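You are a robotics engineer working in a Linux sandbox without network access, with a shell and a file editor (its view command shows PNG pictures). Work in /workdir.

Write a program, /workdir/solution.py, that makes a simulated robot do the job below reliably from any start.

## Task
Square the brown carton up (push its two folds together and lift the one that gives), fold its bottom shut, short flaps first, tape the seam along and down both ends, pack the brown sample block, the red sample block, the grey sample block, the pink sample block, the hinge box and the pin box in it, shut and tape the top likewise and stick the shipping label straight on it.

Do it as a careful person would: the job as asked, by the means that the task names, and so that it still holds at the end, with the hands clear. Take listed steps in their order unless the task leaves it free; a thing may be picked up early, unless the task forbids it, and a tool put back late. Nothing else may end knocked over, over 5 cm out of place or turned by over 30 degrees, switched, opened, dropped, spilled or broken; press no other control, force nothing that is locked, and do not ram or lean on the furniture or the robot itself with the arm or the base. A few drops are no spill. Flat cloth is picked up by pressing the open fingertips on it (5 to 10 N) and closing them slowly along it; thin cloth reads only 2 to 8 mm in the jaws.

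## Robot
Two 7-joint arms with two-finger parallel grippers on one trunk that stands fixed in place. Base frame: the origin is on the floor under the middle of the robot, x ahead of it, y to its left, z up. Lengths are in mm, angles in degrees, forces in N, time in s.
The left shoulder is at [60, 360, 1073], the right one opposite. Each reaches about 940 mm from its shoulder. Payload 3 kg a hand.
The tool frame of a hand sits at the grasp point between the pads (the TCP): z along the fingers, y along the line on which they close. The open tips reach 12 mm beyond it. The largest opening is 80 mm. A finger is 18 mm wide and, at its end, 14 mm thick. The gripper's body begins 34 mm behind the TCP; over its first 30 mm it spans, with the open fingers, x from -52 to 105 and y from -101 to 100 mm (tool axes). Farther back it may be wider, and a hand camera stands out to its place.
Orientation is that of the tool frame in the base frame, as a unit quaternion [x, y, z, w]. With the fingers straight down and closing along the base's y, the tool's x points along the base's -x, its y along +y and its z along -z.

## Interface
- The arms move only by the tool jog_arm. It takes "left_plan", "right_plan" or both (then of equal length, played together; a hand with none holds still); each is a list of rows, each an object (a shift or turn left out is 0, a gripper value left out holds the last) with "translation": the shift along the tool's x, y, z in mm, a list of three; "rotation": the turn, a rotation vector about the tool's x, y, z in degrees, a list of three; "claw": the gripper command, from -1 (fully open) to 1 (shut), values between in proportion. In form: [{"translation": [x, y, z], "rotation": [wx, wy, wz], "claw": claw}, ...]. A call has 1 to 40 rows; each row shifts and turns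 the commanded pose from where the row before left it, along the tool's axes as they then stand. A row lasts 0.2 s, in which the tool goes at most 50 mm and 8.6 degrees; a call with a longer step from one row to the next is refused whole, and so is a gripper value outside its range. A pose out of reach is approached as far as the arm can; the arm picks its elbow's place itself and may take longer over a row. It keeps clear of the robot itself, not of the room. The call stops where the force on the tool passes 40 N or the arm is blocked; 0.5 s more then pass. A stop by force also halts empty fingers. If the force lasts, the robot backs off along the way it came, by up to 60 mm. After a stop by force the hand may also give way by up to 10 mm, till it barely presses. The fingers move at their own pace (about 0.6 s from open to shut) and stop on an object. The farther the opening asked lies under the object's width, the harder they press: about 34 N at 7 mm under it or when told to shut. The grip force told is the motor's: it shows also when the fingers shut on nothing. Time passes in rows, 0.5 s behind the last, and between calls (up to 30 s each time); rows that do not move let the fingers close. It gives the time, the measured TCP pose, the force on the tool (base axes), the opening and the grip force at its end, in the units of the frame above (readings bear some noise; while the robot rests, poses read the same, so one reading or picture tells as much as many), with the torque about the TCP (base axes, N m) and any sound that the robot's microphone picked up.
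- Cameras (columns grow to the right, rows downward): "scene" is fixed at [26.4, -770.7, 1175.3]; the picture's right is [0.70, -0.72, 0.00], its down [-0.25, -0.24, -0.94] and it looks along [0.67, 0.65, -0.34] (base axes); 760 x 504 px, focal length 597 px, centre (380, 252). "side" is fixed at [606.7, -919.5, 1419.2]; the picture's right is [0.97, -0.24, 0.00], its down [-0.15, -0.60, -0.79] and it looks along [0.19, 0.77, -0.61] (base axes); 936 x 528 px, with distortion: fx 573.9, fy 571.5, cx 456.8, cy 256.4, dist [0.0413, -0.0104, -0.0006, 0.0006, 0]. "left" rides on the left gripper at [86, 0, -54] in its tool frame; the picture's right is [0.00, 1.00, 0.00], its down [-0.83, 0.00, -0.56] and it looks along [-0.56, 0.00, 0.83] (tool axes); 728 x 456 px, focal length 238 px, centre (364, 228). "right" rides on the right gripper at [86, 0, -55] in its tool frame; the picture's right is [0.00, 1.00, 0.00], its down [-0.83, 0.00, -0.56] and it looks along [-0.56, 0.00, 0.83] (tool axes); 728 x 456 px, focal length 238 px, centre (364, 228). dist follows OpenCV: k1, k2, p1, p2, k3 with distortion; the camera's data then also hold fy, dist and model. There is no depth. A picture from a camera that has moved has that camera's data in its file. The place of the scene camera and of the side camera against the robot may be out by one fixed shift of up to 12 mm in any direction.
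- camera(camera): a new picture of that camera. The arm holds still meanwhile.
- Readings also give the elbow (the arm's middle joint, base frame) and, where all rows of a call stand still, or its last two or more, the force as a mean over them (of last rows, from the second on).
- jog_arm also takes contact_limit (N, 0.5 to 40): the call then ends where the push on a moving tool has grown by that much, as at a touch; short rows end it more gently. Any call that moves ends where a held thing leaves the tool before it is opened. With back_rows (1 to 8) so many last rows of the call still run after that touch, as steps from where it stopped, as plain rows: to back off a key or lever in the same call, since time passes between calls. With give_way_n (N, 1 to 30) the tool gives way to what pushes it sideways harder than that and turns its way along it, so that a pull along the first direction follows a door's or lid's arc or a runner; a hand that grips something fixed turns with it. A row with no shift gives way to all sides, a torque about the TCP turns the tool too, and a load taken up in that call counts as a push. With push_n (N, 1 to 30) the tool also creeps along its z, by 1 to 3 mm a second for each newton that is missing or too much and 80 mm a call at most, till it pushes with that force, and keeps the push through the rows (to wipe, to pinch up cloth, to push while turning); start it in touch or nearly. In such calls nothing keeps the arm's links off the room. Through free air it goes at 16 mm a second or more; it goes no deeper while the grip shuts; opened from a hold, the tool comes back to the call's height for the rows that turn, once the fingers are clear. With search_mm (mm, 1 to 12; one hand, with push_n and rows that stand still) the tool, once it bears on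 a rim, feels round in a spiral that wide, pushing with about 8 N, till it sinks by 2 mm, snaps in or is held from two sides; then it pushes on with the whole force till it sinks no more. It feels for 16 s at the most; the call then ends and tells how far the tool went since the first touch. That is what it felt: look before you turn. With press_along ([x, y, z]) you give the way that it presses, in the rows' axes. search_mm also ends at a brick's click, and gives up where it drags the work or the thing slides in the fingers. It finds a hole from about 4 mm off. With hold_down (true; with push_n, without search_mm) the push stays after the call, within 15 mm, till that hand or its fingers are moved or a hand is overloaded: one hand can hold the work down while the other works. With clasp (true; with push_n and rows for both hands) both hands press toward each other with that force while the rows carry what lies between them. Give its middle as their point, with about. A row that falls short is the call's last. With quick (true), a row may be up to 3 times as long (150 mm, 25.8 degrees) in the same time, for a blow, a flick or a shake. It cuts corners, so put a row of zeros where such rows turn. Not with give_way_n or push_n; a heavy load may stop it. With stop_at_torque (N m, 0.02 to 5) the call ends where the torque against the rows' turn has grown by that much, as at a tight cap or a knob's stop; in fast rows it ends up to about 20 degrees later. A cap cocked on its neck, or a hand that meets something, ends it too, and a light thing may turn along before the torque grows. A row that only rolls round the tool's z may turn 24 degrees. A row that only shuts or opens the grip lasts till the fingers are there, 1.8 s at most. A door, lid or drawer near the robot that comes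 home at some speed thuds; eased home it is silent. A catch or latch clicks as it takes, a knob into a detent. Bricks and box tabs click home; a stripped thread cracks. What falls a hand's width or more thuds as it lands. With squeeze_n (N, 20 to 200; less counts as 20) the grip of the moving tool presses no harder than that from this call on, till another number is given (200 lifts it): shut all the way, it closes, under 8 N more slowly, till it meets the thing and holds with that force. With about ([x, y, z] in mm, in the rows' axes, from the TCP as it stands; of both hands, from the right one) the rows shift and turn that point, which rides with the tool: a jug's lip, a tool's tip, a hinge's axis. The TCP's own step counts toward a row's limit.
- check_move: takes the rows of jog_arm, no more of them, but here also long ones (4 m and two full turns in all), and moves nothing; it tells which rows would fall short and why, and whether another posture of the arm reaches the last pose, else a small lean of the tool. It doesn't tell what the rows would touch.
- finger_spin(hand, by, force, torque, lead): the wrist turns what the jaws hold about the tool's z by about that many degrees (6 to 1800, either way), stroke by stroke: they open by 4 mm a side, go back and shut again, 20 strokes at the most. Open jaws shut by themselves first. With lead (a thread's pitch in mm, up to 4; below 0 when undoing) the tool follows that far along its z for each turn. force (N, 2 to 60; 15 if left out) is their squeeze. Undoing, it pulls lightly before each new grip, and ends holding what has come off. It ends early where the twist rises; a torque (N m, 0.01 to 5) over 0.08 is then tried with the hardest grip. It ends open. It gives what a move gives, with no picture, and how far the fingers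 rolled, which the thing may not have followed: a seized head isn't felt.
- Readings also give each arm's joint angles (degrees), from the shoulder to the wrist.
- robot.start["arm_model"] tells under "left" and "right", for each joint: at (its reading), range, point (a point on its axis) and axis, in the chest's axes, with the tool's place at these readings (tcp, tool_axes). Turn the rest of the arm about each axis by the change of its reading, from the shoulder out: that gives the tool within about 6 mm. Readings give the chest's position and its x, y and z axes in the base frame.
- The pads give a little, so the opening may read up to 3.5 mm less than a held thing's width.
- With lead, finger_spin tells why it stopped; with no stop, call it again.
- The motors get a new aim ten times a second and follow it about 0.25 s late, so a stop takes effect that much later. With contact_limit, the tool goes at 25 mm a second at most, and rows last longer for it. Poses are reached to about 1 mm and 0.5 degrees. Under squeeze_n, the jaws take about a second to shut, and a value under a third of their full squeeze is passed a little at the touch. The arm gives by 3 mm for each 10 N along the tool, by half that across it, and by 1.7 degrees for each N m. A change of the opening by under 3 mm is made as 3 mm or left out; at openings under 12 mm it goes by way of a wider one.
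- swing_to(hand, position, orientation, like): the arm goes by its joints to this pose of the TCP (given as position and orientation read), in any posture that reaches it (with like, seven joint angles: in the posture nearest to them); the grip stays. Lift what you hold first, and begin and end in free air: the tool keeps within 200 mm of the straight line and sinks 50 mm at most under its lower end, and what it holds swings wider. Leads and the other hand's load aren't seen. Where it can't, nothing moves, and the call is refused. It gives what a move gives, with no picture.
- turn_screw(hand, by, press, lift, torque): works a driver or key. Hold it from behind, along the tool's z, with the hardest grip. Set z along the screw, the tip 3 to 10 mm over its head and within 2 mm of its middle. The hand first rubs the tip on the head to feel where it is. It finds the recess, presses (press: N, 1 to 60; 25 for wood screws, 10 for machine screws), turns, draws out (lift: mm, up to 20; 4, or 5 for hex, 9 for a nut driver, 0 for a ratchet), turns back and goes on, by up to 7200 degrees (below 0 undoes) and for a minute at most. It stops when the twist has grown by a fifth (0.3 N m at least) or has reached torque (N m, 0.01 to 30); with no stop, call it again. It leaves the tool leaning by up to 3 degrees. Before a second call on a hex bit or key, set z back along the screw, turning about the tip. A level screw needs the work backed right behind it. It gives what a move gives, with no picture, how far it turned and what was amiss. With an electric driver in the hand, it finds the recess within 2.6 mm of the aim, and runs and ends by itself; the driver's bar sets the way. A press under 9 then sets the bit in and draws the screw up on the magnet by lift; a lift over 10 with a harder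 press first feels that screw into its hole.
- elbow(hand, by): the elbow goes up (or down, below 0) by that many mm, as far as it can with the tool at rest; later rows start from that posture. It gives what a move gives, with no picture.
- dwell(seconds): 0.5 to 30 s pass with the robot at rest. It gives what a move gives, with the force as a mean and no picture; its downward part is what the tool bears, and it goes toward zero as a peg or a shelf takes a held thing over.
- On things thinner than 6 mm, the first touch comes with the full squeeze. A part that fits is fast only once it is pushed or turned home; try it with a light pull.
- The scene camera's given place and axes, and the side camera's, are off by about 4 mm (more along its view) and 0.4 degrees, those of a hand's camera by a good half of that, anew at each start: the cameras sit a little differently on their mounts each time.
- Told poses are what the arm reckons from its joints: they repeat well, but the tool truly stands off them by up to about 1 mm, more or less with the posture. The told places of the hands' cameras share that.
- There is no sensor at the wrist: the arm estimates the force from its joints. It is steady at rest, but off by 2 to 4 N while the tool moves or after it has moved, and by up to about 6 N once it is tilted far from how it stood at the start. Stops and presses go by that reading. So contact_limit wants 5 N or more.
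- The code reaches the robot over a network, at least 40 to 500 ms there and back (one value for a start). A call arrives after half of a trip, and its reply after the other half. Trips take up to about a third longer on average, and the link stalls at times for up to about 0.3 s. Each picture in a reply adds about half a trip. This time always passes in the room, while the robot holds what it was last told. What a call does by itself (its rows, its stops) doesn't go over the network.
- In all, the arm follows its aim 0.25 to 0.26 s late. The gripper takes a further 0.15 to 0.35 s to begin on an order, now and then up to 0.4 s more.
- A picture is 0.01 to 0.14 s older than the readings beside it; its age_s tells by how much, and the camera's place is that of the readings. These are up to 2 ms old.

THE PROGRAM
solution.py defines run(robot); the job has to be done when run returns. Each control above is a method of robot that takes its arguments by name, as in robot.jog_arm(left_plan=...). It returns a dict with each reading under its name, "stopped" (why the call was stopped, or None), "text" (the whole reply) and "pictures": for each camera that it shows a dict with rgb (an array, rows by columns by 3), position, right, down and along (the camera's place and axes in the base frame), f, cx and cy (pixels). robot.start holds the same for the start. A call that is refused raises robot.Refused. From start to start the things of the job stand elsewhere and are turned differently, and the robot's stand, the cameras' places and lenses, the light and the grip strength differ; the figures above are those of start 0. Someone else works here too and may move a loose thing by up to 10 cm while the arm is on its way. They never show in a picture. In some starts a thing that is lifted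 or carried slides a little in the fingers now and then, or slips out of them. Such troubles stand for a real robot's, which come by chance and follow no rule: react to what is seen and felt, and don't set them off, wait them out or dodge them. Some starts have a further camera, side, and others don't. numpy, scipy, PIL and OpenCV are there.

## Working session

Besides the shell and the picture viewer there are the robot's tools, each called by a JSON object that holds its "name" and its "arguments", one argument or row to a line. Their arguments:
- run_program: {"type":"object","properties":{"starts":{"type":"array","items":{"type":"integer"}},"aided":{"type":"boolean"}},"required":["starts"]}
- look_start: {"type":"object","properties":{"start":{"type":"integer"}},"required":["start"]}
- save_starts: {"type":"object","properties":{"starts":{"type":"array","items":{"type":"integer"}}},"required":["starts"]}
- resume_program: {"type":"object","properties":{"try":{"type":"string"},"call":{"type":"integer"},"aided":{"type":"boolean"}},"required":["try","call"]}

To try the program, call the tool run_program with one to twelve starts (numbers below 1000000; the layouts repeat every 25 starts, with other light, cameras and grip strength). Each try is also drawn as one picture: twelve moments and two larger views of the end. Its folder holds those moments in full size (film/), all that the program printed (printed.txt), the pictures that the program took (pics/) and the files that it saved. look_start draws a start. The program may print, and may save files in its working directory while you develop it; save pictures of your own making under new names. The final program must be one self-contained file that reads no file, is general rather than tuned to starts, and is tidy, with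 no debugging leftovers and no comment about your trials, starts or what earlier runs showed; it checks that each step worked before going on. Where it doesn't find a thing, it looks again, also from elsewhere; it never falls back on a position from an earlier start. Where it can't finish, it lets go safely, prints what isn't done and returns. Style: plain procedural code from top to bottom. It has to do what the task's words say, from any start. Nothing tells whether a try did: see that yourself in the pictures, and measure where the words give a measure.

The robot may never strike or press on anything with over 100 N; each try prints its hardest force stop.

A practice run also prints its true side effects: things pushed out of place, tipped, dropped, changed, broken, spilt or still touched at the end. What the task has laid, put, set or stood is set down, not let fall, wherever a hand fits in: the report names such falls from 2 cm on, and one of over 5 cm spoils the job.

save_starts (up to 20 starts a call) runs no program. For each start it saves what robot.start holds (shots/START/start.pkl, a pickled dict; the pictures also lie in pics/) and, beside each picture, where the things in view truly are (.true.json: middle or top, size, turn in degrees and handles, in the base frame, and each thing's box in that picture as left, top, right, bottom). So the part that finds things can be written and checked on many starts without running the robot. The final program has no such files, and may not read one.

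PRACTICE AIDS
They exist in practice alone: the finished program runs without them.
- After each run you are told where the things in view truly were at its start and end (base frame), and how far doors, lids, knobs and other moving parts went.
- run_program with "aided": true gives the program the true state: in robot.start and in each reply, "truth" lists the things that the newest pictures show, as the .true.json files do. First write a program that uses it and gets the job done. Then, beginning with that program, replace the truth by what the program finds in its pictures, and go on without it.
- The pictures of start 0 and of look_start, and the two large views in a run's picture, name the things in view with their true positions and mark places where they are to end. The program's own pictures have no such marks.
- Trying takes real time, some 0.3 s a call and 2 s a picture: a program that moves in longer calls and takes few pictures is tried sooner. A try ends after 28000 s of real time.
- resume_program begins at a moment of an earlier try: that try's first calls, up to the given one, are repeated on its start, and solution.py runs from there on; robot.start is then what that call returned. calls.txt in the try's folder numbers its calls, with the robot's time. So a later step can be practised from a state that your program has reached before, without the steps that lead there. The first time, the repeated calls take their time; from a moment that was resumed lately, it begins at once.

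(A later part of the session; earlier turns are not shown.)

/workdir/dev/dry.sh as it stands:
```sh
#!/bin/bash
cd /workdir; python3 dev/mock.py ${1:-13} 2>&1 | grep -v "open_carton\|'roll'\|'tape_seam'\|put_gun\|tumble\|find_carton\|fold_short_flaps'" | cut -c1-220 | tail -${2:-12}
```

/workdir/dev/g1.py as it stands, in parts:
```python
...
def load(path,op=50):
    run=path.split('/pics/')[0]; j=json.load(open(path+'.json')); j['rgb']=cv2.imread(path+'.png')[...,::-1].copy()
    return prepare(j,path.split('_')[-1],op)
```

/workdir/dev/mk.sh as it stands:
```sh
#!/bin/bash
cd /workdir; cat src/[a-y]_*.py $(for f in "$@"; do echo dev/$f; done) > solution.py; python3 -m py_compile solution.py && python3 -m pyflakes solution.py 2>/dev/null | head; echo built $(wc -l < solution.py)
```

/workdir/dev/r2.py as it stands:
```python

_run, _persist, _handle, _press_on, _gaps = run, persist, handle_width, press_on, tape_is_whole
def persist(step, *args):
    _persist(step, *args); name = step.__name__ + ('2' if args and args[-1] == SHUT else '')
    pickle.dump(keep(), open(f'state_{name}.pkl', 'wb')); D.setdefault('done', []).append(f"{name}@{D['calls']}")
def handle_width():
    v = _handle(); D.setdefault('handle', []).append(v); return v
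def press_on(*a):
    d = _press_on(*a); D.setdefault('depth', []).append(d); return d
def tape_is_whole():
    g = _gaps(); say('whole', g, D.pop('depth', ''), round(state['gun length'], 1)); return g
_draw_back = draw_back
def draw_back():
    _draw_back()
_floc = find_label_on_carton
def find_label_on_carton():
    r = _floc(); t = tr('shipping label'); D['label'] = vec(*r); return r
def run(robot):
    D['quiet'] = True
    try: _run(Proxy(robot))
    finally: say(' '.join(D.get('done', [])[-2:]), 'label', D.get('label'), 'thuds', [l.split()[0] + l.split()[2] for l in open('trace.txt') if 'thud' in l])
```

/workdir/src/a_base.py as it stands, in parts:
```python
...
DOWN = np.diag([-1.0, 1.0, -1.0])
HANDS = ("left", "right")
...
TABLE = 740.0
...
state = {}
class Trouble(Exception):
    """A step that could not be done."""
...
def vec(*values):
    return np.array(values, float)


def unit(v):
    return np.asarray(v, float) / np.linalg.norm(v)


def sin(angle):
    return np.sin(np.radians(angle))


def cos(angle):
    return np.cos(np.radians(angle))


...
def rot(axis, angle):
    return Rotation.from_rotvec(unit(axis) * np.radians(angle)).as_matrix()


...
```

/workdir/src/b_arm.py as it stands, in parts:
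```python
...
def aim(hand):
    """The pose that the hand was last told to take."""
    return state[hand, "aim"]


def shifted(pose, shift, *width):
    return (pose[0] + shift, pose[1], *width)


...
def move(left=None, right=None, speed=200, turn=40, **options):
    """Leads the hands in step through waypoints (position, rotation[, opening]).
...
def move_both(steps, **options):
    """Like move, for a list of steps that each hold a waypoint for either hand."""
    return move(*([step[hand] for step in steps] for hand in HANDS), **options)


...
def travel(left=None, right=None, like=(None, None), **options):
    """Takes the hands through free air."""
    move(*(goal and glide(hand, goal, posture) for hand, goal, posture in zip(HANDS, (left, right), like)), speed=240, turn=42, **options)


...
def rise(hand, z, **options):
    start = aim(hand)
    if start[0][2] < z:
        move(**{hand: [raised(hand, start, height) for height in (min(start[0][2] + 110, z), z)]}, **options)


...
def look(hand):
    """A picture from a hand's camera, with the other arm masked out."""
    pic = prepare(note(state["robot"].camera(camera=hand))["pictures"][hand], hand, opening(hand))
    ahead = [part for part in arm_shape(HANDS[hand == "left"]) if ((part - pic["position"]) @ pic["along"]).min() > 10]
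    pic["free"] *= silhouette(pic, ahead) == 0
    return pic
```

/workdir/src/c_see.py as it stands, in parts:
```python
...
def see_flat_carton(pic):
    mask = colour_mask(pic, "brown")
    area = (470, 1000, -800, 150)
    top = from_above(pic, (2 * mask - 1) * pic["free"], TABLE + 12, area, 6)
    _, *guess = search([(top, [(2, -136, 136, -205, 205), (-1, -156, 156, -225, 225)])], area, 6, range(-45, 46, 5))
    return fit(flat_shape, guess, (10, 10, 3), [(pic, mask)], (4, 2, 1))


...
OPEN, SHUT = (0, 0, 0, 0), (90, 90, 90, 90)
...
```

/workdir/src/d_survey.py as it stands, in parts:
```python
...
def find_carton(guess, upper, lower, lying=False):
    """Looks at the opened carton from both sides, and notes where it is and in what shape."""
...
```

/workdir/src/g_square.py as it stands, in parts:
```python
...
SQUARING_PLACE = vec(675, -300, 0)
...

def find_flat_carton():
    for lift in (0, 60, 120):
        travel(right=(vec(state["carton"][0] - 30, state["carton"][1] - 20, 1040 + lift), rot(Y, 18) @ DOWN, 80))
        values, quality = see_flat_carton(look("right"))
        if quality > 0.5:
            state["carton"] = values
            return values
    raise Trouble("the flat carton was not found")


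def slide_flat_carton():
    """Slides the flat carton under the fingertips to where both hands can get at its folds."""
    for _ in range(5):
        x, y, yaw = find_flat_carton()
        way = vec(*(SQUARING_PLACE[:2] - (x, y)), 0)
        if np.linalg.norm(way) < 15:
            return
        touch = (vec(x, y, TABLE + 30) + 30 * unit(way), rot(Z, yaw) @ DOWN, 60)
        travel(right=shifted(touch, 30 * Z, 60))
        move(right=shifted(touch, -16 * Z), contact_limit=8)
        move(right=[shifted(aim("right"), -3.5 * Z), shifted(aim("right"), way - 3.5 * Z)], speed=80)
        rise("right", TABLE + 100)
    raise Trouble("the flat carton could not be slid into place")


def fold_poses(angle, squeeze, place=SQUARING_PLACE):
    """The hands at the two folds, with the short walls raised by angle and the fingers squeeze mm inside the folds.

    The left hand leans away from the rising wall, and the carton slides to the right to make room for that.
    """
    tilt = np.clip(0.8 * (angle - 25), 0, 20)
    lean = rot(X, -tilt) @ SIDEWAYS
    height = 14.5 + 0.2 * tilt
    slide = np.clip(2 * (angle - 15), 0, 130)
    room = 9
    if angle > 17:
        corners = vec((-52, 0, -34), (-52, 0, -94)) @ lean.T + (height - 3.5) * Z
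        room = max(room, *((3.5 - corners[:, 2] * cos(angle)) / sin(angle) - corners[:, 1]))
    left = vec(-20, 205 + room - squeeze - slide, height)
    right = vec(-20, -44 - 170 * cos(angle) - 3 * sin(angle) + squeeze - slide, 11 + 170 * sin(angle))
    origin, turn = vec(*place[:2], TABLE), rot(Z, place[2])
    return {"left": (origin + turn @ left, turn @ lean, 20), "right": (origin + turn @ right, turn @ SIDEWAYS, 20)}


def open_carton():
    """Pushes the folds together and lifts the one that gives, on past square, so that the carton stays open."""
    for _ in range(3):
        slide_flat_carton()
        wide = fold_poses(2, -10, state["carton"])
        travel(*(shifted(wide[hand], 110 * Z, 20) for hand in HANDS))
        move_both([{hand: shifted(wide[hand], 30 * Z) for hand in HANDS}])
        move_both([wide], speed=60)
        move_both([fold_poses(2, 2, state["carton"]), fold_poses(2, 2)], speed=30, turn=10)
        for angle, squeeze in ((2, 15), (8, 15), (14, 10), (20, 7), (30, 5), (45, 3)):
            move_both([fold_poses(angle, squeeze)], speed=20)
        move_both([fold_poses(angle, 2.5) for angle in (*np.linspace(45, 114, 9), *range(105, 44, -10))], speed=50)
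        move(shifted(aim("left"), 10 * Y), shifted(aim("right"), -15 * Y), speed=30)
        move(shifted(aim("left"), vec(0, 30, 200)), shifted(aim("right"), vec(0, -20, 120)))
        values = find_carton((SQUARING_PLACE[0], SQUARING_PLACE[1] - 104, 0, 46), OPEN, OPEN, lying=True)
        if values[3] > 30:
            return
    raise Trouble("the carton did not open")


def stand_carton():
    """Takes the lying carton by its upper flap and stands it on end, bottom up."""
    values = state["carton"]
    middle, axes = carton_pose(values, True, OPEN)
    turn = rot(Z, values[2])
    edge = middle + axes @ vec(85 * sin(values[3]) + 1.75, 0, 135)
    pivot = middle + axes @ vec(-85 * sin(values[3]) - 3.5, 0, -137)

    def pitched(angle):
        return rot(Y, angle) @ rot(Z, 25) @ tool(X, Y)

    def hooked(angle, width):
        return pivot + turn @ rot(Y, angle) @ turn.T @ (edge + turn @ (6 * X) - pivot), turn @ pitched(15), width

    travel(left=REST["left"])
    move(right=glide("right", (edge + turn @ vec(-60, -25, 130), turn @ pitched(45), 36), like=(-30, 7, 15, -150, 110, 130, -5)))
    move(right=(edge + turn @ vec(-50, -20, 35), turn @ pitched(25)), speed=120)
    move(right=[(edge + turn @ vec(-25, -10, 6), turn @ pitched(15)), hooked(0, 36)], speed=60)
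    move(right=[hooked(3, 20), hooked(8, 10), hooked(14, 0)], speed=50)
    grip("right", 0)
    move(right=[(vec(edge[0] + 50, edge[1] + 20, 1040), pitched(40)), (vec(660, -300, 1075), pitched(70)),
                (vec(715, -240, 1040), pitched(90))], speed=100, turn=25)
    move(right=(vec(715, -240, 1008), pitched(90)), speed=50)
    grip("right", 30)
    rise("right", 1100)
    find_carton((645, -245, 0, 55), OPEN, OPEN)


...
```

View /workdir/tmp/m.png

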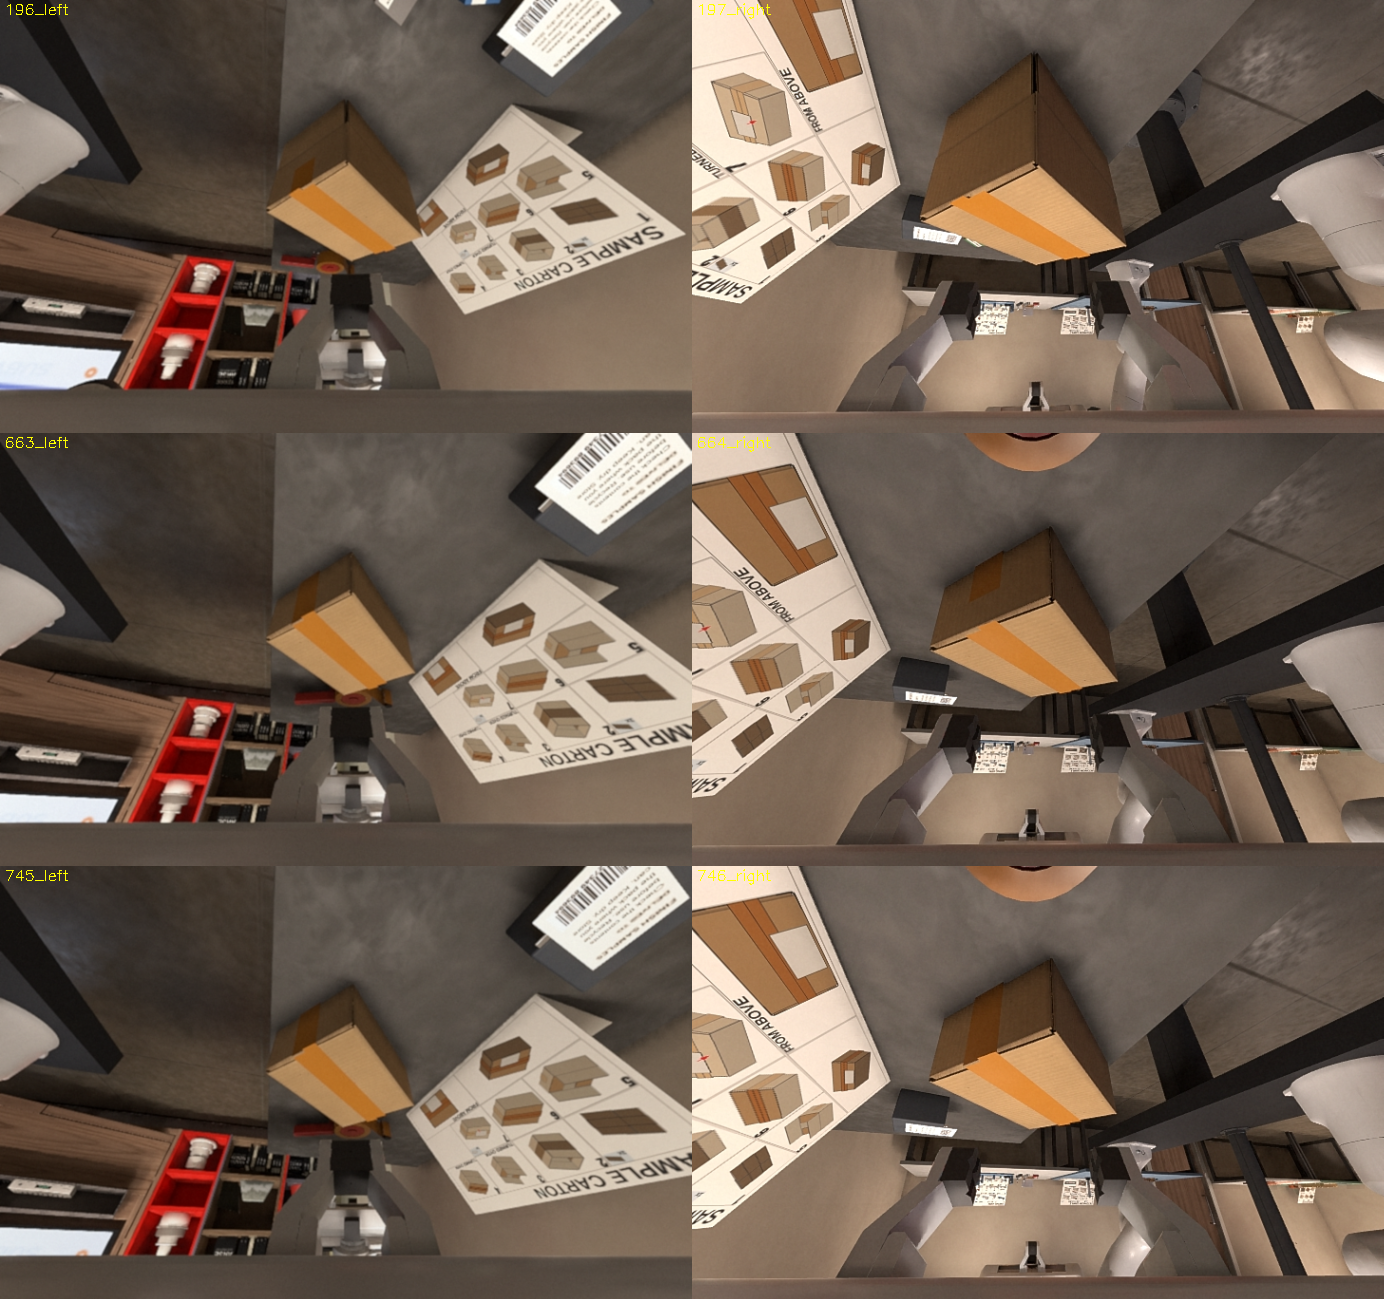

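```bash
cd /workdir; python3 - <<'E'
p='/workdir/src/g_square.py'; s=open(p).read()
a=s.index('def find_flat_carton'); b=s.index('def fold_poses')
s=s[:a]+'''def find_flat_carton():
    """Where the carton lies, or None if no flat carton is to be seen."""
    for lift in (0, 60, 120):
        travel(right=(vec(state["carton"][0] - 30, state["carton"][1] - 20, 1040 + lift), rot(Y, 18) @ DOWN, 80))
        values, quality = see_flat_carton(look("right"))
        if quality > 0.5:
            state["carton"], state["shape"] = values, None
            return values
    return None


def slide_flat_carton():
    """Slides the carton under the fingertips to where both hands can get at its folds. Tells whether it is flat at all."""
    for _ in range(5):
        values = find_flat_carton()
        if values is None:
            return False
        way = vec(*(SQUARING_PLACE - values)[:2], 0)
        if np.linalg.norm(way) < 15:
            return True
        touch = (vec(*values[:2], TABLE + 30) + 30 * unit(way), rot(Z, values[2]) @ DOWN, 60)
        travel(right=shifted(touch, 30 * Z, 60))
        move(right=shifted(touch, -16 * Z), contact_limit=8)
        move(right=[shifted(aim("right"), -3.5 * Z), shifted(aim("right"), way - 3.5 * Z)], speed=80)
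        rise("right", TABLE + 100)
    raise Trouble("the flat carton could not be slid into place")


'''+s[b:]
s=s.replace('''    The left hand leans away from the rising wall, and the carton slides to the right to make room for that.
''','''    The left hand leans away from the rising wall, and the carton slides to the right to make room for that.
    The right hand sinks a little down the wall, so that it can't ride up onto the fold.
''')
s=s.replace('''    right = vec(-20, -44 - 170 * cos(angle) - 3 * sin(angle) + squeeze - slide, 11 + 170 * sin(angle))
''','''    right = vec(-20, -44 - 170 * cos(angle) - 3 * sin(angle) + squeeze - slide, 11 + 170 * sin(angle))
    right -= np.clip(0.3 * (angle - 30), 0, 12) * vec(0, max(-cos(angle), 0), 1)
''')
a=s.index('def open_carton'); b=s.index('def stand_carton')
s=s[:a]+'''def push_folds():
    """Pushes the folds together and lifts the one that gives, on past square, so that the carton stays open."""
    wide = fold_poses(2, -10, state["carton"])
    travel(*(shifted(wide[hand], 110 * Z, 20) for hand in HANDS))
    move_both([{hand: shifted(wide[hand], 30 * Z) for hand in HANDS}])
    move_both([wide], speed=60)
    move_both([fold_poses(2, 2, state["carton"]), fold_poses(2, 2)], speed=30, turn=10)
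    for angle, squeeze in ((2, 15), (8, 15), (14, 10), (20, 7), (30, 5), (45, 3)):
        move_both([fold_poses(angle, squeeze)], speed=20)
    move_both([fold_poses(angle, 2.5) for angle in (*np.linspace(45, 114, 9), *range(105, 44, -10))], speed=50)
    move(shifted(aim("left"), 10 * Y), shifted(aim("right"), -15 * Y), speed=30)
    move(shifted(aim("left"), vec(0, 30, 200)), shifted(aim("right"), vec(0, -20, 120)))


def open_carton():
    for _ in range(3):
        if slide_flat_carton():
            push_folds()
        if find_carton((SQUARING_PLACE[0], SQUARING_PLACE[1] - 104, 0, 46), OPEN, OPEN, lying=True)[3] > 30:
            return
    raise Trouble("the carton did not open")


'''+s[b:]
open(p,'w').write(s)
E
bash dev/mk.sh dbg.py r2.py && bash dev/dry.sh 13 2>&1 | tail -2
for r in runs/086_start*; do python3 -c "
import pickle,numpy as np,sys
s=pickle.load(open('$r/state_open_carton.pkl','rb')); print('$r',s['carton'].round(1))"; done
```

```text
built 1902
[398 791s] whole False [0, 0, 0, 0, 0] 175.0
The carton is packed, taped and labelled.
runs/086_start101 [ 6.749e+02 -3.940e+02 -5.000e-01  4.010e+01  5.700e+00 -1.900e+00
 -1.900e+00  8.000e-01]
runs/086_start108 [ 672.6 -388.5    0.    40.     2.7   -3.3   -3.9    1.6]
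runs/086_start110 [ 6.733e+02 -3.713e+02  1.100e+00  4.000e+01 -3.800e+00 -4.000e-01
 -4.100e+00  2.000e+00]
runs/086_start112 [ 6.759e+02 -4.078e+02  1.000e-01  4.280e+01 -2.000e-01 -3.400e+00
 -3.500e+00 -1.100e+00]
runs/086_start113 [ 6.776e+02 -3.780e+02  4.000e-01  4.130e+01 -0.000e+00 -2.000e-01
 -2.300e+00  1.500e+00]
runs/086_start117 [ 6.746e+02 -3.932e+02 -2.000e-01  4.070e+01  4.200e+00  4.000e-01
 -7.000e-01  9.000e-01]
runs/086_start120 [ 6.731e+02 -4.043e+02 -1.000e-01  4.210e+01  3.500e+00 -1.600e+00
 -1.700e+00 -1.000e-01]
runs/086_start121 [ 6.730e+02 -3.901e+02 -5.000e-01  4.020e+01  5.600e+00 -2.600e+00
 -4.000e+00 -0.000e+00]
runs/086_start123 [ 6.727e+02 -3.699e+02  2.000e-01  4.040e+01 -1.800e+00 -1.300e+00
 -4.500e+00  1.800e+00]
runs/086_start19 [ 6.729e+02 -3.933e+02  5.000e-01  4.090e+01  3.000e-01  1.400e+00
 -1.900e+00  1.200e+00]
runs/086_start23 [ 6.707e+02 -3.993e+02  1.300e+00  4.100e+01 -7.100e+00  4.000e-01
 -2.300e+00  1.900e+00]
runs/086_start3 [ 6.713e+02 -3.893e+02  7.000e-01  4.160e+01  2.400e+00  1.000e-01
 -3.600e+00  1.800e+00]
```

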